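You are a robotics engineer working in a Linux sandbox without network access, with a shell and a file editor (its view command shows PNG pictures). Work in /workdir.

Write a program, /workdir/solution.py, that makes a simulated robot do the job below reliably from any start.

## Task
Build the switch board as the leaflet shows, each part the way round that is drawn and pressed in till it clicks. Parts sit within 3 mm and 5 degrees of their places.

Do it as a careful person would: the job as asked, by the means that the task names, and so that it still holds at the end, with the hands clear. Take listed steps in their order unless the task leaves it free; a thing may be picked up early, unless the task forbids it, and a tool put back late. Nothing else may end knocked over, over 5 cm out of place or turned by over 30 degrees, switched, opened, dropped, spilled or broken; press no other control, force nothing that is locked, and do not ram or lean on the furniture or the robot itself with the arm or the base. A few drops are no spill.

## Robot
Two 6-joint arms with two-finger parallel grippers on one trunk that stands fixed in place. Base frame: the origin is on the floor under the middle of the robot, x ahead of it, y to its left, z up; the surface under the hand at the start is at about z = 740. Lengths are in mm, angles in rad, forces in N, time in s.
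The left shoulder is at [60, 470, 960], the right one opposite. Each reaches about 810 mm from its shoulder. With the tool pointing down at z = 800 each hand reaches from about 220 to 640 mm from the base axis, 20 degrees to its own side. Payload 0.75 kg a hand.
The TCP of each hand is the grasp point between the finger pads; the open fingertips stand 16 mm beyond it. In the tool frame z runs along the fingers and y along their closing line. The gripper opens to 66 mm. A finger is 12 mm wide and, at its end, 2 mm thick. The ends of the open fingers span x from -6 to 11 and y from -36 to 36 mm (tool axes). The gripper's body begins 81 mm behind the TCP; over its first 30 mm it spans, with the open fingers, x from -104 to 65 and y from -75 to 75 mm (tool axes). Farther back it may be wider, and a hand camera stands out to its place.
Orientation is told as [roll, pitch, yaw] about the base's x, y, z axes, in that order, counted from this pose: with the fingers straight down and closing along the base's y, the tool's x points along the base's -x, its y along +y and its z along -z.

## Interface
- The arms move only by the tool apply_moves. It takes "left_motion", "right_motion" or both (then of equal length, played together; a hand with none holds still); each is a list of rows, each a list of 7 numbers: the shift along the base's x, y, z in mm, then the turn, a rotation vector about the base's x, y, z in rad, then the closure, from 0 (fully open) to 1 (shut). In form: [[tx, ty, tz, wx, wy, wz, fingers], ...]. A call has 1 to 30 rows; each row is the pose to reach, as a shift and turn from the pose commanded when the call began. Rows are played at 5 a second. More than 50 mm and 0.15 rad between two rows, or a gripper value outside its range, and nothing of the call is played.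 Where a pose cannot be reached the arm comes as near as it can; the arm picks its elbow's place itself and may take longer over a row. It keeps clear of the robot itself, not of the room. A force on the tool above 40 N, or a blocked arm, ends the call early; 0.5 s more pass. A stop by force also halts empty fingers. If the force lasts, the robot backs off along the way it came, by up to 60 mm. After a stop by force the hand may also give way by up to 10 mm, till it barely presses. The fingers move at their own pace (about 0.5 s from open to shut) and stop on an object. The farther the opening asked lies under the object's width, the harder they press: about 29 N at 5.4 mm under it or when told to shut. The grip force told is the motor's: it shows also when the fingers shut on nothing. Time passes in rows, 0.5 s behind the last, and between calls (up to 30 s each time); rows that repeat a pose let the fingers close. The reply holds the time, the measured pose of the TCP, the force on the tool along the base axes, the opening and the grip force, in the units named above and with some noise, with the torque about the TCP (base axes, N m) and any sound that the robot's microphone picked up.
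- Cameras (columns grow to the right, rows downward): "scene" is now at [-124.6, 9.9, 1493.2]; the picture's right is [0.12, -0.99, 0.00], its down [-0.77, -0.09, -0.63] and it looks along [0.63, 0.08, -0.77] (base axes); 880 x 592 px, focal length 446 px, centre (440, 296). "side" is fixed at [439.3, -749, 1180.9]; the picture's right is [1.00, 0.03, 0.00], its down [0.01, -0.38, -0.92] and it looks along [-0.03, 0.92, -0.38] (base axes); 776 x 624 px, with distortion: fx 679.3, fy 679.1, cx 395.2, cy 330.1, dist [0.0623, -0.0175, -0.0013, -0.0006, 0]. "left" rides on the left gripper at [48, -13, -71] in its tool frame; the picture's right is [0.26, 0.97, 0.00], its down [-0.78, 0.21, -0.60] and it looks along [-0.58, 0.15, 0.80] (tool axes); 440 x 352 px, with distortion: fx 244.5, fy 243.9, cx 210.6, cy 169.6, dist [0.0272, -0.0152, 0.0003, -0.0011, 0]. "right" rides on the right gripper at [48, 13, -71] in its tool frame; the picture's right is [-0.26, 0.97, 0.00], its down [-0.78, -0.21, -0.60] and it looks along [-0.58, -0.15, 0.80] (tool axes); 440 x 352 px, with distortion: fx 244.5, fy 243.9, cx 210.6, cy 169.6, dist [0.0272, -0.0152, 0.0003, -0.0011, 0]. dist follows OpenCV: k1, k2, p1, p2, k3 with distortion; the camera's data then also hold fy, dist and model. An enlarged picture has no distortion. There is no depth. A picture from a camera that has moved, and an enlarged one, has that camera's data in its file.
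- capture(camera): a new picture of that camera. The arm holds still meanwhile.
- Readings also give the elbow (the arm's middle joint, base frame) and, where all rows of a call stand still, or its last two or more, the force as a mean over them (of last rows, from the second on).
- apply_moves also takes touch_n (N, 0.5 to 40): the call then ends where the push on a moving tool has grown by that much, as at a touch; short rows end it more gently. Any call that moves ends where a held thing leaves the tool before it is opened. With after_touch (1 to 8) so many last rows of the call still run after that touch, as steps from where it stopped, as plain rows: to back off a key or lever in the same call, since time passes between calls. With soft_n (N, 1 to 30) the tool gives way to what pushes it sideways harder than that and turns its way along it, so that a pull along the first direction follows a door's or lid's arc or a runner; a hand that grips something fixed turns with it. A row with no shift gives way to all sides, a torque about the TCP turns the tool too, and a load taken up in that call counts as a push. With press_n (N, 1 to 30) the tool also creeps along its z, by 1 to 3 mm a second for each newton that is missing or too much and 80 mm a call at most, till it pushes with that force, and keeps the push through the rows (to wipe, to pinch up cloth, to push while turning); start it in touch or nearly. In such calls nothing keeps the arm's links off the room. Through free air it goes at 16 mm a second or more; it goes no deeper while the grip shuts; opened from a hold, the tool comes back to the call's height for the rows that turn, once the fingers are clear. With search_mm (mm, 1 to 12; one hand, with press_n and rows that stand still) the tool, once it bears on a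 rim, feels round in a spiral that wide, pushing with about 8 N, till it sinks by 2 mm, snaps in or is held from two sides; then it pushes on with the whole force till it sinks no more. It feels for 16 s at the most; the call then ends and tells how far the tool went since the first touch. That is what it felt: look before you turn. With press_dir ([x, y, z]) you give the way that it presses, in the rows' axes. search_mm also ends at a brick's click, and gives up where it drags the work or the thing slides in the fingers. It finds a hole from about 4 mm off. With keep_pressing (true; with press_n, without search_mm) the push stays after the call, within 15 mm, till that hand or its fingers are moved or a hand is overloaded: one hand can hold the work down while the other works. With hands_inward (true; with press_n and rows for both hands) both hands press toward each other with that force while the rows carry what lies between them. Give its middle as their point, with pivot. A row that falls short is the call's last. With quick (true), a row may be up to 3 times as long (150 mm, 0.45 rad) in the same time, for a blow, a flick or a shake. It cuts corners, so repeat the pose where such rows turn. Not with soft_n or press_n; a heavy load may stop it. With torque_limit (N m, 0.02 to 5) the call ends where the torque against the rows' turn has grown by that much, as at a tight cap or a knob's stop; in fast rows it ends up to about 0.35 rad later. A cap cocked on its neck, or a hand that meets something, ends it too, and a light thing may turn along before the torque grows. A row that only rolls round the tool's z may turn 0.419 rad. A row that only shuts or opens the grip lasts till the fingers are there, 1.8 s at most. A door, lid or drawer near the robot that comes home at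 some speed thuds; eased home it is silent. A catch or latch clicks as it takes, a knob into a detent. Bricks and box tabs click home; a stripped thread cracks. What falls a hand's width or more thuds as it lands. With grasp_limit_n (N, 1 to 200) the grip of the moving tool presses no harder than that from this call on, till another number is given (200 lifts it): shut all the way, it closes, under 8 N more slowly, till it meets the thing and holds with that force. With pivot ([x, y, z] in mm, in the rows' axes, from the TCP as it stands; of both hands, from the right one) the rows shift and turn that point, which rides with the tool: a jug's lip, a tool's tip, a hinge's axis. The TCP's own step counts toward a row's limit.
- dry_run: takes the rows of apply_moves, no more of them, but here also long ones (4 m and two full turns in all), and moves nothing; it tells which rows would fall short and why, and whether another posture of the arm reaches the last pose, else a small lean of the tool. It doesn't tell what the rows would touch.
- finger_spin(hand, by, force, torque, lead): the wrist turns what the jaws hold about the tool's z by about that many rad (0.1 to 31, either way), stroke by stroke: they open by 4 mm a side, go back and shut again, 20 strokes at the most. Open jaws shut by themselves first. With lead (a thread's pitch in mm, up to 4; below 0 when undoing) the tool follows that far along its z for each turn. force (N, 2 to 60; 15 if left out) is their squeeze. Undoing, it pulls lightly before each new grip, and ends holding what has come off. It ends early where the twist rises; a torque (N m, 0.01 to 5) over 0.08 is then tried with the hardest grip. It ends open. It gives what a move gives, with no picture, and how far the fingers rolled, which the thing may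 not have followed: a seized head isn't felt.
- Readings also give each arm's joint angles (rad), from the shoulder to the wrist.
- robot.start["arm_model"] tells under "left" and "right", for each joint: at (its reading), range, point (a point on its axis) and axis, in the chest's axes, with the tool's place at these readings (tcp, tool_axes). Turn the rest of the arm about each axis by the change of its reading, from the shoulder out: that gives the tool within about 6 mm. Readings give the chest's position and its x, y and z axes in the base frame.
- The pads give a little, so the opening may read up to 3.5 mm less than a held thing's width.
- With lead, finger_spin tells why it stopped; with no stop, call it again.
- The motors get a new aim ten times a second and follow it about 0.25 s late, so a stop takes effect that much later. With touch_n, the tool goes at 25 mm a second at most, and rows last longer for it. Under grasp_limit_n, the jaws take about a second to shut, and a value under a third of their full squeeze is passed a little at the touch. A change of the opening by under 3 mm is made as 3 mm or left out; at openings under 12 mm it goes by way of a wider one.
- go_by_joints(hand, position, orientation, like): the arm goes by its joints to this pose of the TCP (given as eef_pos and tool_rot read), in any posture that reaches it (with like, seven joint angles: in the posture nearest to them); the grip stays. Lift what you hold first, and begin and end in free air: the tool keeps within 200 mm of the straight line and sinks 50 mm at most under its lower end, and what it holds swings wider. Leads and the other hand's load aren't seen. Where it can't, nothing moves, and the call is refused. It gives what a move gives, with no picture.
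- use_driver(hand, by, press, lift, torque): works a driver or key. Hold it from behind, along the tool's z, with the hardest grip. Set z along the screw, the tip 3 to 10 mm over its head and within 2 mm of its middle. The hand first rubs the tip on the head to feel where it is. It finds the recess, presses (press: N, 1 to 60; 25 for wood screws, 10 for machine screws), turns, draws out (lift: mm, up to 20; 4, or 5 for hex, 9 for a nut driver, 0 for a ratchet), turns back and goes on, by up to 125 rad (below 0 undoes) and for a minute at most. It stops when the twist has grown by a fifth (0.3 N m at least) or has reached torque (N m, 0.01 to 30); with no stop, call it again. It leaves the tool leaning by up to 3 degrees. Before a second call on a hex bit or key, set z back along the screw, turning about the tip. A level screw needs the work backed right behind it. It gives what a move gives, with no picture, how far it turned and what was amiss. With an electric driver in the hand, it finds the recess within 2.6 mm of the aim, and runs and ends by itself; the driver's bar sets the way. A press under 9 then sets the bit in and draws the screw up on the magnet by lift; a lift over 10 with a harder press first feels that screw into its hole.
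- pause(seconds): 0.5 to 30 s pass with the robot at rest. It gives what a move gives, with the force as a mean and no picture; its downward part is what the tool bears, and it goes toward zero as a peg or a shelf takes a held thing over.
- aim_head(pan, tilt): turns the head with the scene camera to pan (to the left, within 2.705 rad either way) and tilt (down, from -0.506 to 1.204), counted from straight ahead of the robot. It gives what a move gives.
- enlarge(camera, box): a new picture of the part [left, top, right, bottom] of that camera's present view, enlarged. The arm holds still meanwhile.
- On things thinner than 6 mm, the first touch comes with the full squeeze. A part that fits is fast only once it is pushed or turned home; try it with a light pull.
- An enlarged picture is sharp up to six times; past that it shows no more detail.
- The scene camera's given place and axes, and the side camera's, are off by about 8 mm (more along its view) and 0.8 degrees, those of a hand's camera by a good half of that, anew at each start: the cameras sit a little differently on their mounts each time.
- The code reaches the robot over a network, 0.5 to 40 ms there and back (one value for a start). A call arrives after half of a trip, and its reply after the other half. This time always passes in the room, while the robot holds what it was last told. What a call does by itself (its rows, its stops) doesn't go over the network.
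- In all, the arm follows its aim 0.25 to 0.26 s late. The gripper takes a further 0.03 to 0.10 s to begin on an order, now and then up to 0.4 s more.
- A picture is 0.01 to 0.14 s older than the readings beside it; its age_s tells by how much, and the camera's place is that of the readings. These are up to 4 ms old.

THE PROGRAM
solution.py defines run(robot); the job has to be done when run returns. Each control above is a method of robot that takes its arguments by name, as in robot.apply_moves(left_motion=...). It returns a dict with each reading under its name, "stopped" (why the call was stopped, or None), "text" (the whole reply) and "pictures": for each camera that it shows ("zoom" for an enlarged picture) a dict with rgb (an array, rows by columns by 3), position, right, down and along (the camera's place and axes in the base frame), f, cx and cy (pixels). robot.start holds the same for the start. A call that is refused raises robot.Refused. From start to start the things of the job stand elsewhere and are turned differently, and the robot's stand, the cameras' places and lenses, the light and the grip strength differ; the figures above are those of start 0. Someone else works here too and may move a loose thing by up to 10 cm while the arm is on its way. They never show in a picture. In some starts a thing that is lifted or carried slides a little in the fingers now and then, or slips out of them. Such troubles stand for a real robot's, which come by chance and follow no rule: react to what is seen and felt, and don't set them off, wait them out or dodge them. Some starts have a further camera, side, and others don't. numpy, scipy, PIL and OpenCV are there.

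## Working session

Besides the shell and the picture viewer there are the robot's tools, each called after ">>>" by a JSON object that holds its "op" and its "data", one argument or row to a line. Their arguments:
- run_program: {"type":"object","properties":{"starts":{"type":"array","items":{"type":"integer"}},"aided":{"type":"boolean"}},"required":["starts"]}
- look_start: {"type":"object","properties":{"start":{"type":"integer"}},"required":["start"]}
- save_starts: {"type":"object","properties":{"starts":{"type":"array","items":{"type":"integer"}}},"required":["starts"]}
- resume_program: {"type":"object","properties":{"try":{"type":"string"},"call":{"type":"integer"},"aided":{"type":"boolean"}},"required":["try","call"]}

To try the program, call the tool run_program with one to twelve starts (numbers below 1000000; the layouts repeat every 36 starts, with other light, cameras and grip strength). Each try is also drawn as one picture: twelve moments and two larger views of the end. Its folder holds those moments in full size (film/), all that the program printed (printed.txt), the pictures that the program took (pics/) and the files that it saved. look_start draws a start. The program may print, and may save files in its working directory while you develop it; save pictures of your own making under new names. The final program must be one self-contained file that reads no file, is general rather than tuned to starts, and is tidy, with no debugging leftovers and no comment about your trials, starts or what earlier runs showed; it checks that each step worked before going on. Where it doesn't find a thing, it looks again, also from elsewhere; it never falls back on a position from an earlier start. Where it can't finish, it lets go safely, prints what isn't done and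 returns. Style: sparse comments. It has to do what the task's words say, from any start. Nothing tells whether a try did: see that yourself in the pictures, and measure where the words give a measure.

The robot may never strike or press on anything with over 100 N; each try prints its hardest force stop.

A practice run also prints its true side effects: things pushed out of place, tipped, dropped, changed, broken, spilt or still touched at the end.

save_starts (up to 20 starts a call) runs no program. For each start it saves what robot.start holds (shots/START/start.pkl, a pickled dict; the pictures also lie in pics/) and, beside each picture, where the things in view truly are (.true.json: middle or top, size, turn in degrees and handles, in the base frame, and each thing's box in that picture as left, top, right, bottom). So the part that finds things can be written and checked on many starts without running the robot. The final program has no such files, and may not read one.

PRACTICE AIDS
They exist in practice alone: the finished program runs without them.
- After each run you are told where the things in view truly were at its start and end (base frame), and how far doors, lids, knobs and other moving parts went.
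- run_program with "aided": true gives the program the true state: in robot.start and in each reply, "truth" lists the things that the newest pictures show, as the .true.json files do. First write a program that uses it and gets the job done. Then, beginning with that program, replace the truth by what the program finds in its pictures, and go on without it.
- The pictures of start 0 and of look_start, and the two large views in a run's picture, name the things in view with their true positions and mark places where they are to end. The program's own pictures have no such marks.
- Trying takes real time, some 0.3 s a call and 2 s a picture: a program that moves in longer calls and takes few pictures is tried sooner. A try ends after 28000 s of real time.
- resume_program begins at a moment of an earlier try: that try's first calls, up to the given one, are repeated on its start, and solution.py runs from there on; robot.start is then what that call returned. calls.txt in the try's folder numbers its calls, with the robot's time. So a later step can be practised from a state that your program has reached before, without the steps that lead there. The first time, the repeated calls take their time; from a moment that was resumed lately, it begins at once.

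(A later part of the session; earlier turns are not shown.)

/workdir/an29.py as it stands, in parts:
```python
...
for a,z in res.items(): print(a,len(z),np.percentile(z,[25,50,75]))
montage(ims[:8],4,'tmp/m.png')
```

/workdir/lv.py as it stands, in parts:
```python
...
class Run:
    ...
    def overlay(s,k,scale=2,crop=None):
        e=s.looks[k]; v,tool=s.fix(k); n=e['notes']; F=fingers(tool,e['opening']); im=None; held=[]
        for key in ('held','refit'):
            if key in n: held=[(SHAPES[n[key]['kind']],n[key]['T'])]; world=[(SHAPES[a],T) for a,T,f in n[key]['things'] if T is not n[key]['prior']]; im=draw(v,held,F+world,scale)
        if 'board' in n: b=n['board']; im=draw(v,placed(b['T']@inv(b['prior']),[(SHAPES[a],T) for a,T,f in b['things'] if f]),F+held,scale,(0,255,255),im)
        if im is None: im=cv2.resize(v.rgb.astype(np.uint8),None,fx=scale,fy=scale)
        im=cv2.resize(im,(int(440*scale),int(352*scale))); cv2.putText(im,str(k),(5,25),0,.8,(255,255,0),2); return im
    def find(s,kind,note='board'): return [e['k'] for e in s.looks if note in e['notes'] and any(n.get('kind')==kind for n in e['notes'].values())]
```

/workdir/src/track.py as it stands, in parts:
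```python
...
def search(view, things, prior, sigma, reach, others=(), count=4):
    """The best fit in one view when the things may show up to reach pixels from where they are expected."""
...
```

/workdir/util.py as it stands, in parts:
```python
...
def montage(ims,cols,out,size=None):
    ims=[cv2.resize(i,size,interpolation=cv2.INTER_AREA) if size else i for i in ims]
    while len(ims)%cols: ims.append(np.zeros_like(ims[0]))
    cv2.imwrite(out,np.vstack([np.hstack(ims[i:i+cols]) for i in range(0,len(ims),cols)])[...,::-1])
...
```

```bash
cd /workdir && grep -v -E "^   sink|^ *$" runs/019_start22/printed.txt | cut -c1-170 | head -170
```

```text
STEP neutral link [ 0. 45.]
survey: missing [] box [553. -11.]
camera left 0.52
locate left 0.53 1088 80 [-0.3  2.2 -1.1] [0.6 1.5 1.2]
locate left 0.53 1476 19 [-0.9 -1.  -0.4] [ 0.2  0.2 -0.1]
locate left 0.47 920 15 [-0.9 -1.1 -0.1] [ 0.2 -0.7 -0. ]
camera right 0.59
locate right 0.67 1056 80 [ 1.1 -4.7 -0.2] [-1.2  1.1  3.5]
locate right 0.54 1200 19 [-0.4  0.9  1. ] [-0.1 -0.3  0. ]
locate right 0.5 1113 15 [-1.  -0.5 -1.1] [-0.6  0.1 -0. ]
CARRY neutral link right cost 1.88 w 14 tilt -15 tip [ 0.  0. 10.] spare 326,56 stage [420.  -6.] t 80.9
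locate right 0.55 198 17 [ 0.6  0.4 -0.1] [-0.5 -0.3 -0.8]
 fit neutral link 0.6 [ 0.3 -0.3 -0.  -0.1 -0.2 -0.4]
 at grip [ 1.9  0.7  0.6  0.3 -0.4 -0.2]
 opening 12.9 of 14.0
locate right 0.46 459 12 [ 2.1  0.7 -2. ] [-0.4  1.1 -0.1]
  held 0.46 [-0.8 -0.1  0.4 -0.3 -0.1  0.3] open 12.9
 set down [ 1.7  1.3  2.2  0.6 -0.3 -0.4]
CARRY neutral link left cost 0.77 w 14 tilt 40 tip [ 0.  0. 12.] spare 98,19 FINAL t 116.8
locate left 0.36 1006 16 [ 0.7 -3.1  1.9] [-0.4 -0.2 -0.2]
 fit neutral link 0.56 [-0.3 -0.9  0.  -0.1  0.7  0.7]
 at grip [-0.3 -0.5 -0.5 -0.7 -0.1 -0.1]
 opening 12.9 of 14.0
locate left 0.38 510 12 [-0.4 -1.9  0.7] [-0.   0.2  0.2]
  held 0.48 [-0.4 -0.1 -0.1  0.2  0.2 -0.4] open 12.9
  board 0.43 306 [ 0.4  0.4 -0.9  0.5 -0.7  0.8]
  push 2.5 [-0.9 -0.5  4.7 -0.4  1.3 -0.5]
  push 4.5 [-1.  -0.7  3.5 -0.3  1.2 -0.5]
  push 0 [-1.  -1.   3.7 -0.3  1.3 -0.3]
  held 0.31 [  5.3   0.2  -0.   -0.1 -26.2  -0.5] open 12.9
  there (0, 0) [ -0.6  -1.4   1.4 -26.6   1.3   0.1] low 1.5 False
SETBACK the place is out of reach with this grip
locate left 0.41 794 11 [ 1.3  0.9 -1. ] [-0.3 -0.  -0.2]
  held 0.41 [-4.2 -0.4  1.2 -0.9 27.   0.3] open 12.9
 set down [-0.8  1.2 -0.9 -0.5  0.  -0. ]
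survey: missing [] box [553. -11.]
CARRY neutral link left cost 0.67 w 14 tilt 40 tip [ 0.  0. 12.] spare 98,21 FINAL t 186.8
locate left 0.41 911 11 [-0.2  0.9  0.1] [-0.3  0.1  0. ]
 fit neutral link 0.54 [ 0.7 -0.5 -0.1  0.1 -1.2  0.5]
 at grip [ 0.6 -0.4 -0.7  0.4  0.5 -0.3]
 opening 12.9 of 14.0
locate left 0.42 559 11 [-0.1  0.7  0.6] [0.1 0.1 0.1]
  held 0.36 [-0.7 -0.2 -0.1 -0.2  0.1 -0.7] open 12.9
  board 0.42 297 [-0.9 -1.8 -1.1 -0.4  0.5  0.5]
  push 2.5 [ 0.3  2.4  3.5  1.7  0.4 -0.3]
  push 4.5 [ 0.5  2.5  3.4  2.   0.3 -0.4]
  push 0 [ 0.4  2.8  3.7  2.1  0.4 -0.4]
  held 0.0 [ 0. -0. -0.  0.  0. -0.] open 12.9
SETBACK the neutral link does not show in the hand
locate left 0.38 671 10 [ 1.3  0.2 -1.8] [-1.3  0.2 -0.6]
  held 0.38 [-1.2 -0.1  0.8 -0.3 -0.1 -0.1] open 12.9
 set down [-1.3  0.2 -3.5  0.4  0.5  0.4]
survey: missing [] box [553. -11.]
CARRY neutral link left cost 0.68 w 14 tilt 40 tip [ 0.  0. 12.] spare 100,21 FINAL t 273.9
locate left 0.38 950 10 [-0.3  0.8  0.7] [0.  0.1 0.1]
 fit neutral link 0.53 [-0.6  0.   0.2  0.   1.2  0.4]
 at grip [ 0.1 -0.1  0.1  0.1 -0.1  0. ]
 opening 12.9 of 14.0
locate left 0.4 514 11 [-0.6 -0.4  0.5] [0.2 0.  0.2]
  held 0.43 [-1.5 -0.1 -0.1 -0.2  0.1 -0.5] open 12.9
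  board 0.44 269 [-0.3 -1.9 -1.1 -0.4  0.7  0.7]
  push 2.5 [-0.8  1.3  3.5  1.1 -0.3 -0.9]
  push 4.5 [-1.   1.5  3.3  1.3 -0.3 -0.7]
  push 0 [-0.9  1.8  3.7  1.2 -0.3 -0.9]
  held 0.0 [ 0. -0.  0.  0. -0.  0.] open 12.9
SETBACK the neutral link does not show in the hand
locate left 0.39 721 10 [-0.5  0.2  0.9] [ 0.2 -0.   0.1]
  held 0.42 [-1.1 -0.1 -0.4 -0.1  0.1 -0.1] open 12.9
 set down [-0.6  1.3 -1.2  1.1  0.9  0.2]
survey: missing [] box [553. -11.]
CARRY neutral link left cost 0.69 w 14 tilt 40 tip [ 0.  0. 12.] spare 98,21 FINAL t 429.6
locate left 0.38 963 10 [-0.   1.3  0.4] [0.  0.1 0. ]
 fit neutral link 0.54 [-0.3  0.1  0.5 -0.   0.9  0.4]
 at grip [ 0.6 -0.1  2.  -0.2  0.2  0.5]
 opening 12.9 of 14.0
locate left 0.39 502 11 [-0.5 -0.3 -0.1] [0.2 0.  0.2]
  held 0.42 [-0.7 -0.1 -0.1  0.   0.  -0.5] open 12.9
  board 0.42 289 [ 0.2  2.2 -0.9  0.4 -0.6  0.8]
  push 2.5 [ 0.9 -2.8  3.5 -0.8  0.5 -0.2]
  push 4.5 [ 0.8 -2.8  3.4 -0.7  0.5 -0.3]
  push 0 [ 0.8 -2.9  3.5 -0.7  0.5 -0.4]
  held 0.0 [-0.  0. -0.  0. -0.  0.] open 12.9
SETBACK the neutral link does not show in the hand
locate left 0.37 735 10 [-0.2 -0.2  0.5] [ 0.1 -0.1  0.2]
  held 0.4 [ 0.  -0.1 -0.7 -0.1 -0.  -0.2] open 12.9
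 set down [-0.8  1.  -0.5  0.4  0.3 -0. ]
survey: missing [] box [553. -11.]
CARRY neutral link left cost 0.70 w 14 tilt 40 tip [ 0.  0. 12.] spare 97,20 FINAL t 523.6
locate left 0.38 1001 10 [0.1 0.6 0.2] [0.  0.1 0.1]
 fit neutral link 0.45 [ 0.5  0.2  0.4  0.1 -1.3  0.6]
 at grip [ 0.3  0.2  0.4  0.4  0.3 -0.2]
 opening 12.9 of 14.0
locate left 0.36 527 10 [-0.5 -0.7 -0.7] [-0.  -0.2  0.1]
  held 0.39 [-0.5 -0.2  0.1  0.  -0.  -0.6] open 12.9
  board 0.44 276 [ 0.1 -1.9 -0.8 -0.4  0.6  0.7]
  push 2.5 [-0.7  1.7  3.3  0.9 -0.6 -0.8]
  push 4.5 [-1.   2.   3.1  1.5 -0.9 -0.5]
  push 0 [-0.9  2.1  3.5  1.8 -1.  -0.5]
  held 0.0 [-0. -0.  0.  0.  0.  0.] open 12.9
SETBACK the neutral link does not show in the hand
locate left 0.34 714 10 [ 1.3 -0.7 -3.2] [-0.9 -0.4 -0.3]
  held 0.42 [-1.1 -0.   0.7 -0.4 -0.1  0. ] open 12.9
 set down [-1.6  0.5  0.4  0.7  0.4  0. ]
survey: missing [] box [553. -11.]
CARRY neutral link left cost 0.91 w 14 tilt 40 tip [ 0.  0. 12.] spare 97,21 FINAL t 638.4
locate left 0.37 1015 10 [-0.3  0.8  1.8] [0.1 0.1 0.1]
 fit neutral link 0.56 [-0.7 -0.3 -0.2 -0.2  1.1  0.4]
 at grip [-0.1 -1.4  0.6 -0.1  0.1 -0.2]
 opening 12.9 of 14.0
locate left 0.39 462 10 [-0.5 -0.2  0.3] [0.3 0.1 0.1]
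  held 0.45 [-0.3 -0.2 -0.3 -0.1 -0.  -0.5] open 12.9
  board 0.36 302 [0.1 0.8 0.4 0.2 0.3 0.3]
  held 0.0 [-0.  0.  0. -0. -0.  0.] open 12.9
SETBACK the neutral link does not show in the hand
locate left 0.34 789 10 [-0.2  0.   1. ] [0.2 0.1 0.2]
  held 0.4 [-0.3 -0.1 -0.  -0.2  0.1 -0.1] open 12.9
 set down [-1.1  1.9 -0.7  0.3  0.1  0.3]
survey: missing [] box [553. -11.]
CARRY neutral link left cost 0.95 w 14 tilt 40 tip [ 0.  0. 12.] spare 95,20 FINAL t 715.7
locate left 0.36 954 10 [0.4 1.2 0.5] [ 0.   0.3 -0. ]
 fit neutral link 0.55 [ 0.1  0.3  0.7 -0.2 -1.   0.2]
 at grip [-0.1  0.2  0.2 -0.3 -0.4  0.2]
 opening 12.9 of 14.0
locate left 0.4 482 10 [-0.5 -0.5 -0.2] [0.2 0.  0.1]
  held 0.41 [ 0.  -0.1 -0.4 -0.2 -0.1 -0.4] open 12.9
  board 0.41 284 [-0.1 -2.1 -0.7 -0.3  0.7  0.9]
  push 2.5 [-0.1  0.6  3.7  0.4 -0.4 -0.6]
  push 4.5 [-0.4  0.6  3.4  0.2 -0.7 -0.6]
  push 0 [-0.5  0.8  3.9 -0.1 -1.1 -0.8]
  held 0.44 [ -2.7  -0.4   7.1   0.  -25.5   0.8] open 12.9
  there (0, 0) [-0.  12.   0.5 25.2 -0.8 -1.5] low 1.5 False
  board 0.37 411 [-1.7 -0.3 -0.4  0.1  0.9  0.3]
  push 2.5 [-2.4  1.3 10.   3.3  3.9  0.8]
  push 4.5 [-3.3 -0.4  4.8  3.4  3.9  1. ]
  held 0.46 [-0.6  0.5 -6.9 -1.   5.6 -0.8] open 12.9
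  there (0, 0) [-3.5 -5.3  8.2 -2.3  4.3  2.2] low 1.5 True
  board 0.35 356 [-1.3  0.2  0.6 -0.1  0.1  0. ]
  held 0.44 [ 0.1  0.  -0.3 -0.3 -0.1  0.1] open 12.9
  there (1.3, 0) [-0.4  2.   2.1  3.7  4.5  0.7] low 1.5 True
STEP earth link [  0. -45.]
CARRY earth link left cost 1.43 w 14 tilt 0 tip [0. 0. 8.] spare 110,74 stage [406.  72.] t 802.8
locate left 0.5 724 11 [ 0.6 -1.7  1.7] [-0.1  1.1 -0.1]
 fit earth link 0.42 [ 0.3  0.8  0.7 -0.4 -0.3  1. ]
 at grip [-0.1 -0.3  0.1 -0.7 -0.8 -0.1]
 opening 12.9 of 14.0
locate left 0.49 535 11 [-1.1 -0.3  0.2] [ 0.2 -0.2  0. ]
  held 0.55 [-0.1 -0.1 -0.3  0.6 -0.2 -0.5] open 12.9
 set down [-1.1  0.4 -1.2 -0.2 -0.3 -0.2]
CARRY earth link right cost 0.42 w 14 tilt 40 tip [ 0.  0. 12.] spare 58,30 FINAL t 843.5
locate right 0.41 727 12 [-0.5 -0.1  1.5] [ 0.1 -0.1 -0.1]
 fit earth link 0.41 [ 0.1  0.5 -0.2  0.4 -0.7 -0.4]
 at grip [-0.1 -0.3  0.3  0.4 -0.2  0.2]
 opening 12.9 of 14.0
locate right 0.38 715 12 [-0.1  0.3  0.7] [-0.5 -0.   0.1]
  held 0.47 [-0.   0.2  0.2  0.1 -0.   0.2] open 12.9
  board 0.45 375 [ 0.3  2.7 -1.9  0.2 -0.1 -0.2]
  push 2.5 [ 0.6 -0.8  9.2  0.5 -0.1 -0.3]
  push 4.5 [ 0.7 -0.7  9.2  0.6 -0.  -0.5]
  push 0 [ 0.7 -0.8  9.3  0.5  0.3 -0.6]
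  held 0.51 [ 0.3  0.2 -0.1  0.1 -0.1  0. ] open 12.9
  there (0, 0) [ 1.2 -0.7  9.2  0.6 -0.  -0.5] low 1.5 False
  board 0.36 381 [ 0.1  1.3 -1.9  0.2 -0.1 -0.6]
  push 2.5 [ 0.4 -0.7  4.8  0.4 -0.3  0.5]
  push 4.5 [ 0.4 -0.7  4.7  0.5 -0.2  0.4]
  push 0 [ 0.2 -0.6  4.8  0.5 -0.   0.3]
  held 0.0 [ 0.  0.  0. -0.  0. -0.] open 12.9
SETBACK the earth link does not show in the hand
locate right 0.5 448 11 [-0.  -0.2  0.3] [ 0.2 -0.1 -0. ]
  held 0.4 [ 0.2  0.2  0.4  0.4 -0.1  0.2] open 12.9
 set down [-0.6 -0.8 -0.4 -0.   0.  -0.4]
```

```bash
cd /workdir && cat > brief.py <<'E'
import sys,glob,re
run=sys.argv[1]; only=sys.argv[2:]
for f in sorted(glob.glob(f'runs/{run}_start*/printed.txt'),key=lambda f:int(re.search(r'start(\d+)',f)[1])):
    s=re.search(r'start(\d+)',f)[1]
    if only and s not in only: continue
    out=f'== {s}'; last=''; lastpush=''
    L=[re.sub(r' +',' ',l.strip()).replace('[ ','[').replace(' ]',']') for l in open(f)]
    for k,l in enumerate(L):
        if l.startswith('CARRY'):
            m=re.match(r'CARRY (.*) (left|right) cost (\S+) w (\S+) tilt (\S+) tip .* spare (\S+) (FINAL|stage).* t (\d+)',l); out+=f'\n{m[8]} {m[1]} {m[2][0].upper()} w{m[4]} t{m[5]} s{m[6]}'+(' stage' if m[7]=='stage' else '')
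        elif l.startswith('there'):
            v=re.search(r'\[(.*)\]',l)[1].split(); out+=f' |z{v[2]}'
        elif l.startswith('held'):
            v=[float(x) for x in re.search(r'\[(.*)\]',l)[1].split()]; sc=float(l.split()[1])
            if sc<.3 or max(map(abs,v))>2.5: out+=f' (held {sc} {v})'
        elif l.startswith('press'): out+=' P'+l.split()[3]; inpress=1
        elif l.startswith('heard'): out+=' '+l[7:]+(L[k+1].split()[1] if k+1<len(L) and L[k+1].startswith('push') else '')
        elif l.startswith(('SETBACK','MEND','not done','Trace')) or 'Error' in l or (l.startswith('survey') and '[]' not in l): out+=' !'+l
    print(out)
E
python brief.py 019 | cut -c1-420
```

```text
== 0
76 neutral link L w14 t15 s77,46 |z3.1 P15 snap18
150 earth link L w14 t30 s156,28 |z10.7 |z4. P30 !SETBACK the earth link is not where it was
== 1
76 neutral link L w14 t40 s27,129 |z8.8 (held 0.0 [0.0, -0.0, -0.0, -0.0, 0.0, -0.0]) !SETBACK the neutral link does not show in the hand
165 neutral link L w14 t40 s26,130 |z8.6 (held 0.0 [0.0, 0.0, 0.0, 0.0, 0.0, -0.0]) !SETBACK the neutral link does not show in the hand
256 neutral link L w14 t40 s25,130 (held 0.0 [0.0, 0.0, -0.0, -0.0, 0.0, 0.0]) !SETBACK the neutral link does not show in the hand
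399 neutral link L w14 t40 s26,130 (held 0.59 [0.4, 0.0, -0.9, 0.0, -28.7, -0.2]) |z6.2 (held 0.33 [0.2, -0.2, 0.9, 0.6, 29.3, -0.1]) |z14.4 (held 0.56 [-5.0, -0.4, 8.7, -0.8, 24.6, -0.6]) |z5.5 !SETBACK the neutral link has shifted too far in the fingers (held 0.41 [14.4, 0.5, -6.7, -4.5, 42.8, -1.0])
== 3
79 neutral link R w14 t-15 s36,56 stage
127 neutral link L w14 t30 s87,40 |z3.2 P30 !SETBACK the neutral link is not where it was
198 neutral link L w14 t30 s45,44 |z3.8 P30 snap18
277 earth link L w14 t0 s238,56 stage
317 earth link R w14 t30 s86,52 |z1.9 P30
381 earth link R w14 t30 s40,51 (held 0.52 [0.3, -0.0, 1.6, 0.4, -2.6, 0.1]) |z5.4 |z1.5 P30 !SETBACK the earth link is not where it was P30 P30 snap20
612 frame L w11 t15 s152,17 |z2. P30 snap20
681 outlet R w44 t48 s267,28 |z8.5 P40 snap15
764 outlet L w44 t40 s111,38 |z7.3 P30 snap18
851 regulator L w44 t30 s272,54 (held 0.63 [1.7, 0.0, 4.7, -0.1, 1.6, -0.0]) |z9.2 P30 snap18
929 switch L w22 t40 s172,30 |z7.9 P40 snap12
1007 switch R w22 t40 s238,44 (held 0.41 [1.1, 0.2, 2.6, -0.0, -0.2, -0.1]) |z6.1 P30 snap12
1097 switch L w22 t15 s107,54 |z7.3 P15 snap12
1167 switch L w44 t15 s102,72 |z8.3 P15 snap15
1245 switch R w22 t15 s207,50 (held 0.57 [0.1, -0.1, 4.6, -0.2, 1.4, -0.0]) |z8.1 P15 snap20
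1323 switch R w44 t15 s227,82 |z8.5 P15 snap12
1403 fuse base R w44 t40 s74,38 |z7.4 P30
== 7
89 neutral link R w14 t15 s270,108 |z8.2 |z7.5 |z8.9 |z6. |z4. P0 snap15
221 earth link R w14 t15 s149,99 (held 0.43 [0.2, 0.5, -0.1, -3.8, -0.3, 0.3]) |z3.2 P0
268 earth link R w14 t15 s128,101 |z3. P0 snap15
393 frame R w14 t-15 s23,247 |z2.8 P0 snap18
502 outlet R w44 t15 s198,115 |z7.7 P0 snap15
== 22
80 neutral link R w14 t-15 s326,56 stage
116 neutral link L w14 t40 s98,19 (held 0.31 [5.3, 0.2, -0.0, -0.1, -26.2, -0.5]) |z1.4 !SETBACK the place is out of reach with this grip (held 0.41 [-4.2, -0.4, 1.2, -0.9, 27.0, 0.3])
186 neutral link L w14 t40 s98,21 (held 0.0 [0.0, -0.0, -0.0, 0.0, 0.0, -0.0]) !SETBACK the neutral link does not show in the hand
273 neutral link L w14 t40 s100,21 (held 0.0 [0.0, -0.0, 0.0, 0.0, -0.0, 0.0]) !SETBACK the neutral link does not show in the hand
429 neutral link L w14 t40 s98,21 (held 0.0 [-0.0, 0.0, -0.0, 0.0, -0.0, 0.0]) !SETBACK the neutral link does not show in the hand
523 neutral link L w14 t40 s97,20 (held 0.0 [-0.0, -0.0, 0.0, 0.0, 0.0, 0.0]) !SETBACK the neutral link does not show in the hand
638 neutral link L w14 t40 s97,21 (held 0.0 [-0.0, 0.0, 0.0, -0.0, -0.0, 0.0]) !SETBACK the neutral link does not show in the hand
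715 neutral link L w14 t40 s95,20 (held 0.44 [-2.7, -0.4, 7.1, 0.0, -25.5, 0.8]) |z0.5 (held 0.46 [-0.6, 0.5, -6.9, -1.0, 5.6, -0.8]) |z8.2 |z2.1
802 earth link L w14 t0 s110,74 stage
843 earth link R w14 t40 s58,30 |z9.2 (held 0.0 [0.0, 0.0, 0.0, -0.0, 0.0, -0.0]) !SETBACK the earth link does not show in the hand
938 earth link R w14 t40 s52,29 !SETBACK the fingers did not get round the earth link
964 earth link R w14 t40 s51,29 |z9.4 |z7.1 |z9.5 (held 0.58 [0.4, 0.1, -1.1, 0.6, -4.9, 0.0]) |z7.8 |z4.9 (held 0.52 [-0.7, 0.0, -0.2, -0.5, -5.7, 0.5]) |z7.6 !SETBACK the earth link does not go in
1136 earth link R w14 t40 s52,30 (held 0.6 [-9.2, -0.1, -3.1, -0.2, 9.6, 0.6]) !SETBACK the earth link has shifted too far in the fingers (held 0.3 [5.2, -0.2, 3.5, -0.1, 1.2, -0.5])
1191 earth link R w14 t40 s55,29 |z9.5 (held 0.71 [-1.7, 0.3, 8.7, 0.9, 35.7, -0.0]) |z4.4 !SETBACK the earth link has shifted too far in the fingers (held 0.39 [7.9, -0.3, -5.8, 1.1, -28.8, -1.1])
1289 earth link R w14 t40 s57,29 |z8.4 (held 0.0 [0.0, -0.0, 0.0, 0.0, 0.0, -0.0]) !SETBACK the earth link does not show in the hand
1387 earth link R w14 t40 s55,29 |z9.9 |z12.5 |z9.5 |z9. (held 0.0 [0.0, 0.0, 0.0, -0.0, -0.0, 0.0]) !SETBACK the earth link does not show in the hand P30 !SETBACK stopped in row 3 (left hand): the force on the tool passed its limit at 40 N (the readings are from after the stop); the commanded pose is now the measured one P30 snap18
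1631 earth link R w14 t40 s55,29 |z9.5 |z9.2 |z10.1 |z8.9 |z8.9 |z10. !SETBACK the earth link does not go in !not done: ['earth link', 'frame', 'outlet', 'outlet', 'regulator', 'switch', 'switch', 'switch', 'switch', 'switch', 'switch', 'fuse base', 'neon', 'aerial outlet', 'bell push', 'fuse carrier', 'knob', 'cover'] 0 1777.8
== 23
80 neutral link L w14 t0 s209,61 (held 0.52 [-0.1, -0.1, 3.7, -0.6, -0.6, -0.3]) |z3.2 P0 snap20
158 earth link L w14 t15 s237,43 |z2.4 P15 snap12
220 frame L w11 t-15 s85,69 |z2.4 P15 snap20
281 outlet L w44 t15 s241,49 |z8.4 P15 snap15
408 outlet L w44 t15 s254,50 |z5.9 P15
== 24
78 neutral link R w14 t15 s109,54 stage !SETBACK the neutral link is not where it was
93 neutral link R w50 t-30 s35,75 stage
135 neutral link L w14 t40 s43,21 |z2.8 P30 !SETBACK the neutral link is not where it was P30 snap18
245 earth link L w52 t-30 s133,32 (held 0.63 [-1.3, -0.0, 1.0, -2.5, 1.1, 4.3]) |z1.9 P40 snap18
322 frame L w18 t-15 s99,53
== 25
77 neutral link R w14 t0 s169,116 stage
112 neutral link L w14 t15 s67,76 |z3.6 P15 snap18
181 earth link L w14 t-30 s163,52 |z2.8 P30 snap18
240 frame L w11 t-15 s131,54 |z2.3 P15 snap24
310 outlet L w44 t30 s44,44 |z7.7 P30 snap18
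421 outlet L w44 t15 s190,68 |z6.8 P15 snap15
502 regulator L w44 t15 s204,90
== 26
82 neutral link L w14 t40 s20,81 (held 0.0 [0.0, -0.0, 0.0, 0.0, -0.0, -0.0]) !SETBACK the neutral link does not show in the hand
170 neutral link L w14 t40 s21,82 (held 0.0 [0.0, 0.0, -0.0, 0.0, -0.0, 0.0]) !SETBACK the neutral link does not show in the hand
252 neutral link L w14 t40 s20,81 (held 0.0 [0.0, 0.0, 0.0, 0.0, 0.0, -0.0]) !SETBACK the neutral link does not show in the hand
== 27
81 neutral link R w14 t0 s119,48 stage
120 neutral link L w14 t15 s80,47 |z2.3 P15 snap15
197 earth link L w14 t30 s88,21 |z7.7 |z4. P30 snap18
289 frame L w11 t-30 s127,57 |z0.9 P30 snap18
373 outlet L w44 t40 s117,32 |z2. P30 snap18
492 outlet R w44 t0 s176,48 stage
545 outlet L w44 t30 s60,77
== 28
82 neutral link R w14 t-15 s264,97 stage
121 neutral link L w14 t40 s89,13 (held 0.0 [0.0, 0.0, 0.0, 0.0, -0.0, 0.0]) !SETBACK the neutral link does not show in the hand
203 neutral link L w14 t40 s91,15 (held 0.49 [4.2, 0.2, -0.0, 0.0, -25.1, -0.7]) |z0.1 !SETBACK the place is out of reach with this grip (held 0.42 [-3.6, -0.3, 1.1, -0.0, 25.2, 0.4])
283 neutral link L w14 t40 s89,15 |z1.8 P30 !SETBACK the neutral link is not where it was P30 snap15
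467 earth link R w14 t40 s65,27 (held 0.32 [-14.5, 0.8, 7.5, 0.2, -2.0, -2.2]) |z6.9 !SETBACK the earth link has shifted too far in the fingers (held 0.35 [5.9, -0.5, 2.4, -0.2, 2.3, 2.9])
558 earth link R w14 t40 s77,26 (held 0.0 [0.0, 0.0, 0.0, -0.0, 0.0, -0.0]) !SETBACK the earth link does not show in the hand
677 earth link R w14 t40 s78,26 (held 0.0 [-0.0, -0.0, -0.0, -0.0, 0.0, -0.0]) !SETBACK the earth link does not show in the hand
753 earth link R w14 t40 s81,26 |z6.2 |z1.8 P30 snap18
851 frame L w11 t48 s32,31 |z3.4 P40 P40 snap26
979 outlet R w44 t-48 s324,10 |z15.9 |z15.8 |z17.8 |z11.6 P40 snap15
1112 outlet L w44 t48 s212,36 |z7.5 P40 snap20
1199 regulator L w44 t48 s75,36 |z6.7 P30 snap18
1287 switch L w22 t48 s55,19 |z8.9 P48 snap15
1365 switch R w22 t48 s127,28 |z8. P40 snap15
1452 switch L w22 t30 s49,57 |z7.6 P30 snap15
1548 switch L w44 t30 s140,64 |z6. P15 snap15
1622 switch R w22 t15 s80,24 |z8. P30 snap12
1702 switch L w22 t15 s279,56 stage !SETBACK the switch is not where it was
1722 switch L w22 t15 s276,56 stage !not done: ['switch', 'fuse base', 'neon', 'aerial outlet', 'bell push', 'fuse carrier', 'knob', 'cover'] 0 1776.4
== 29
81 neutral link R w14 t0 s162,51 stage
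117 neutral link L w14 t40 s62,39 |z2.3 P30 !SETBACK the neutral link is not where it was P30 P30 snap15
247 earth link L w14 t40 s109,2 (held 0.54 [-1.3, -0.1, 0.3, -0.1, -4.3, 0.1]) |z3.7
```

```bash
cd /workdir && export OMP_NUM_THREADS=1 OPENBLAS_NUM_THREADS=1 && cat src/parts.py && cat > an31.py <<'E'
from lv import *
R=Run('019_start22')
ks=R.find('neutral link')[:2]+R.find('earth link')[:2]
print(ks)
ims=[]
for k in ks:
    for j in (k-1,k,k+1): ims.append(R.overlay(j,1.4))
montage(ims,3,'tmp/m.png')
E
python an31.py
```

```text
from track import *


# ---------------------------------------------------------------- the kit
# Axes of every part as it sits in the board: x to the back, y to the left, z up.

def ring(paint, length, width, hole_length, hole_width, z0, z1, x=0.0, y=0.0):
    ends = [block(paint, (length - hole_length) / 2, width, z0, z1, x + s * (length + hole_length) / 4, y)
            for s in (-1, 1)]
    sides = [block(paint, length, (width - hole_width) / 2, z0, z1, x, y + s * (width + hole_width) / 4)
             for s in (-1, 1)]
    return ends + sides


def body(width):
    return block('black', 39.2, width, 1, 17.7)


def module(paint, slots=1):
    return [block(paint, 44.45, PITCH * slots - 0.7, 17.45, 28.45, rounding=0.75), body(PITCH * slots - 4.3)]


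def rocker(paint):
    profile = ((0, 27), (0, 29.4), (19.95, 32), (20.55, 27))
    return module(paint) + [Solid(paint, np.array([(s * x, y, z) for x, z in profile for y in (-9, 9)])) for s in (-1, 1)]


def link(paint):
    screws = [disc('grey', 5, 20, 22.8, 0, 8.5 * k, sides=8) for k in range(-2, 3)]
    return [block(paint, 14, 50, -0.2, 14.9, rounding=1.2), block('brass', 9, 44, 14, 21, rounding=0.6)] + screws


def regulator():
    dots = [disc('mark', 2.4, 27, 28.6, 18.5 * np.cos(a), 18.5 * np.sin(a), sides=6) for a in np.arange(8) * np.pi / 4]
    return module('white', 2) + dots + [disc('grey', 6, 28, 34.5, sides=8), disc('grey', 6, 34.5, 38.5, sides=8, top=2.6)]


def grid_frame():
    solids = ring('steel', 166, 204, 129.8, 176.2, -4, 0)
    solids += [block('steel', 50.2, 204, -4, 0), block('grey', 11.4, 119.5, 0, 11.7)]
    for x, ribs in ((ROW, (2, 1, -1, -2, -3)), (-ROW, (3, 2, 1, -1, -2, -3))):
        solids += [block('steel', 41, 3.8, -4, 0, x, k * PITCH) for k in ribs]
    return solids


def back_box():
    solids = ring('wood', 166, 204, 151, 189, 9.6, 51.7) + [block('wood', 166, 204, 5, 9.6), block('pine', 194, 232, 0, 5)]
    for paint, y in (('blue', 45), ('green', -45)):
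        solids += ring(paint, 21.3, 57.4, 15, 51, 9.6, 16.4, 0, y)
    for sx, sy in itertools.product((-1, 1), repeat=2):
        solids += [block('pine', 44, 13, 5, 21, sx * 74.5, sy * 109), block('pine', 13, 44, 5, 21, sx * 90, sy * 93.5)]
    return solids


ROW, PITCH = 45.0, 22.5
PIN_HOLES = [disc('mark', 8.5, 27, 28.6, 11.1)] + [disc('mark', 6.2, 27, 28.6, -8.9, y) for y in (-9.5, 9.5)]
SHAPES = {
    'box': Shape(*back_box()),
    'frame': Shape(*grid_frame()),
    'cover': Shape(*ring('beige', 174, 212, 136.1, 181.4, -7, 0), *ring('beige', 43.9, 190, 13.9, 121.7, -7, 0)),
    'neutral link': Shape(*link('blue')),
    'earth link': Shape(*link('green')),
    'outlet': Shape(*module('white', 2), *PIN_HOLES),
    'regulator': Shape(*regulator()),
    'switch': Shape(*rocker('white')),
    'bell push': Shape(*rocker('beige'), disc('blue', 12, 28, 31.5)),
    'neon': Shape(*module('white'), block('red', 27.9, 13.8, 27, 29.9, rounding=0.4)),
    'aerial outlet': Shape(*module('grey'), disc('brass', 9.55, 28, 32.9), disc('mark', 6, 32, 33.7)),
    'fuse base': Shape(*ring('slate', 44.45, 21.8, 26.4, 10.4, 17.45, 28.5), body(18.2)),
    'fuse carrier': Shape(block('orange', 32, 14, 7.35, 19.3, rounding=1.5), block('grey', 25.9, 9.8, 0.7, 8)),
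    'knob': Shape(disc('knob', 29.35, 0, 13.7, sides=24, top=28.6), disc('mark', 7, -0.1, 1)),
}
TELLTALES = {
    'outlet': SHAPES['outlet'].tracing(*PIN_HOLES),
    'regulator': SHAPES['regulator'].tracing(body(40.7)),
    'frame': SHAPES['frame'].tracing(block('steel', 41, 3.8, -4, 0, -ROW, -3 * PITCH)),
}
FAMILIES = [{'outlet', 'regulator'}, {'switch', 'neon', 'aerial outlet', 'bell push'}]


class Thing:
    def __init__(self, kind, T):
        self.kind, self.shape, self.T = kind, SHAPES[kind], T
        self.large, self.quality = self.shape.radius > 60, 0.0

    @property
    def middle(self):
        return apply(self.T, self.shape.middle)

    @property
    def upright(self):
        """Whether it stands on the bench the way up that it sits in the board."""
        return tilt_of(self.T) < 0.1 and self.T[2, 3] < (BATTEN_Z + 10 if self.large else BENCH_Z + 3)

    def distance(self, point):
        return self.shape.distance(apply(inv(self.T), [point]))[0]


def solids_of(things, but=()):
    return [(thing.shape, thing.T) for thing in things if thing not in but]


def look_alikes(kind):
    """Turns of a part that only small details tell apart."""
    quarters = {'outlet': (0, 1, 2, 3), 'regulator': (0, 1), 'frame': (0, 2)}.get(kind, (0,))
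    return [flat(0, 0, 0, k * np.pi / 2) for k in quarters]


def telltale_score(view, kind, T, others):
    """How well the details show that tell a part's way round."""
    marks = [(TELLTALES[kind], np.eye(4))]
    return Fit([view], marks, T, np.repeat([0.02, 0.0002], 3), others, reaches=(3,), spacing=2).score


def symmetries(kind):
    count = {'outlet': 1, 'frame': 1, 'knob': 24}.get(kind, 2)
    return [flat(0, 0, 0, k * 2 * np.pi / count) for k in range(count)]


class Step:
    """A place in the board. Entry and release are the heights over it at which the part engages and is let go."""

    def __init__(self, stage, kind, x, y, z, entry, release):
        self.stage, self.kind, self.place, self.entry, self.release = stage, kind, flat(x, y, z), entry, release
        self.thing, self.tries, self.failed_grips, self.presses = None, 0, (), ()


FRAME_Z = 55.7


def slot(stage, kind, row, column):
    return Step(stage, kind, row * ROW, column * PITCH, FRAME_Z - 17.4, 17.4, 12)


BACK, FRONT = 1, -1
STEPS = [
    Step(2, 'neutral link', 0, 45, 9.6, 6.8, 2), Step(2, 'earth link', 0, -45, 9.6, 6.8, 2),
    Step(3, 'frame', 0, 0, FRAME_Z, 7, 2),
    slot(4, 'outlet', BACK, 0), slot(4, 'outlet', BACK, 3), slot(4, 'regulator', FRONT, 0),
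    slot(5, 'switch', BACK, 1.5), slot(5, 'switch', BACK, -1.5), slot(5, 'switch', FRONT, 2.5),
    slot(5, 'switch', FRONT, 3.5), slot(5, 'switch', FRONT, -1.5), slot(5, 'switch', FRONT, -3.5),
    slot(6, 'fuse base', BACK, -2.5), slot(6, 'neon', BACK, -3.5),
    slot(6, 'aerial outlet', FRONT, -2.5), slot(6, 'bell push', FRONT, 1.5),
    Step(7, 'fuse carrier', ROW, -2.5 * PITCH, FRAME_Z + 3.7, 7.3, 3), Step(7, 'knob', -ROW, 0, FRAME_Z + 11.2, 8, 3),
    Step(8, 'cover', 0, 0, FRAME_Z + 7, 11.7, 12),
]


# ---------------------------------------------------------------- the gripper

TIP, CAMERA = np.array([3.4, 0.0, 16.2]), np.array([48.0, 0.0, -71.0])


def finger(side, length, opening=0.0):
    return Solid('black', np.array([TIP + (x, side * (opening / 2 + y), -d) for d in (0, length)
                                    for x in (5.05 + 0.199 * d, -5.05 - 0.35 * d) for y in (0.098 * d, 1.42 + 0.454 * d)]))


FINGERS = {side: Shape(finger(side, 70)) for side in (-1, 1)}


def fingers(tool, opening):
    return [(shape, tool @ pose(side * opening / 2 * Y)) for side, shape in FINGERS.items()]


def finger_points(opening):
    depths = np.r_[0:24:3, 24:70:7]
    return np.array([TIP + (x, side * (opening / 2 + y), -d) for side in (-1, 1) for d in depths
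                     for x in (5.05 + 0.199 * d, 0, -5.05 - 0.35 * d) for y in (0.098 * d, 1.42 + 0.454 * d)])


def lattice(low, high):
    return np.array(list(itertools.product(*(np.linspace(a, b, int((b - a) / 17) + 2) for a, b in zip(low, high)))))


HAND_POINTS = np.vstack([lattice(low, high) for low, high in (
    ((-27, -75, -100), (15, 75, -83)), ((30, -21, -80), (54, 21, -66)), ((50, -21, -92), (65, 21, -79)),
    ((-105, -26, -110), (-60, 26, -94)), ((-117, -26, -130), (-102, 26, -114)), ((-30, -33, -230), (30, 33, -180)))])


def hand(tip, heading, tilt):
    """Tool pose with the fingertips at a point, pointing down but for a tilt toward the heading."""
    return flat(*tip, heading) @ pose(turn=(np.pi - tilt) * Y) @ pose(-TIP)
[22, 37, 124, 126]
```

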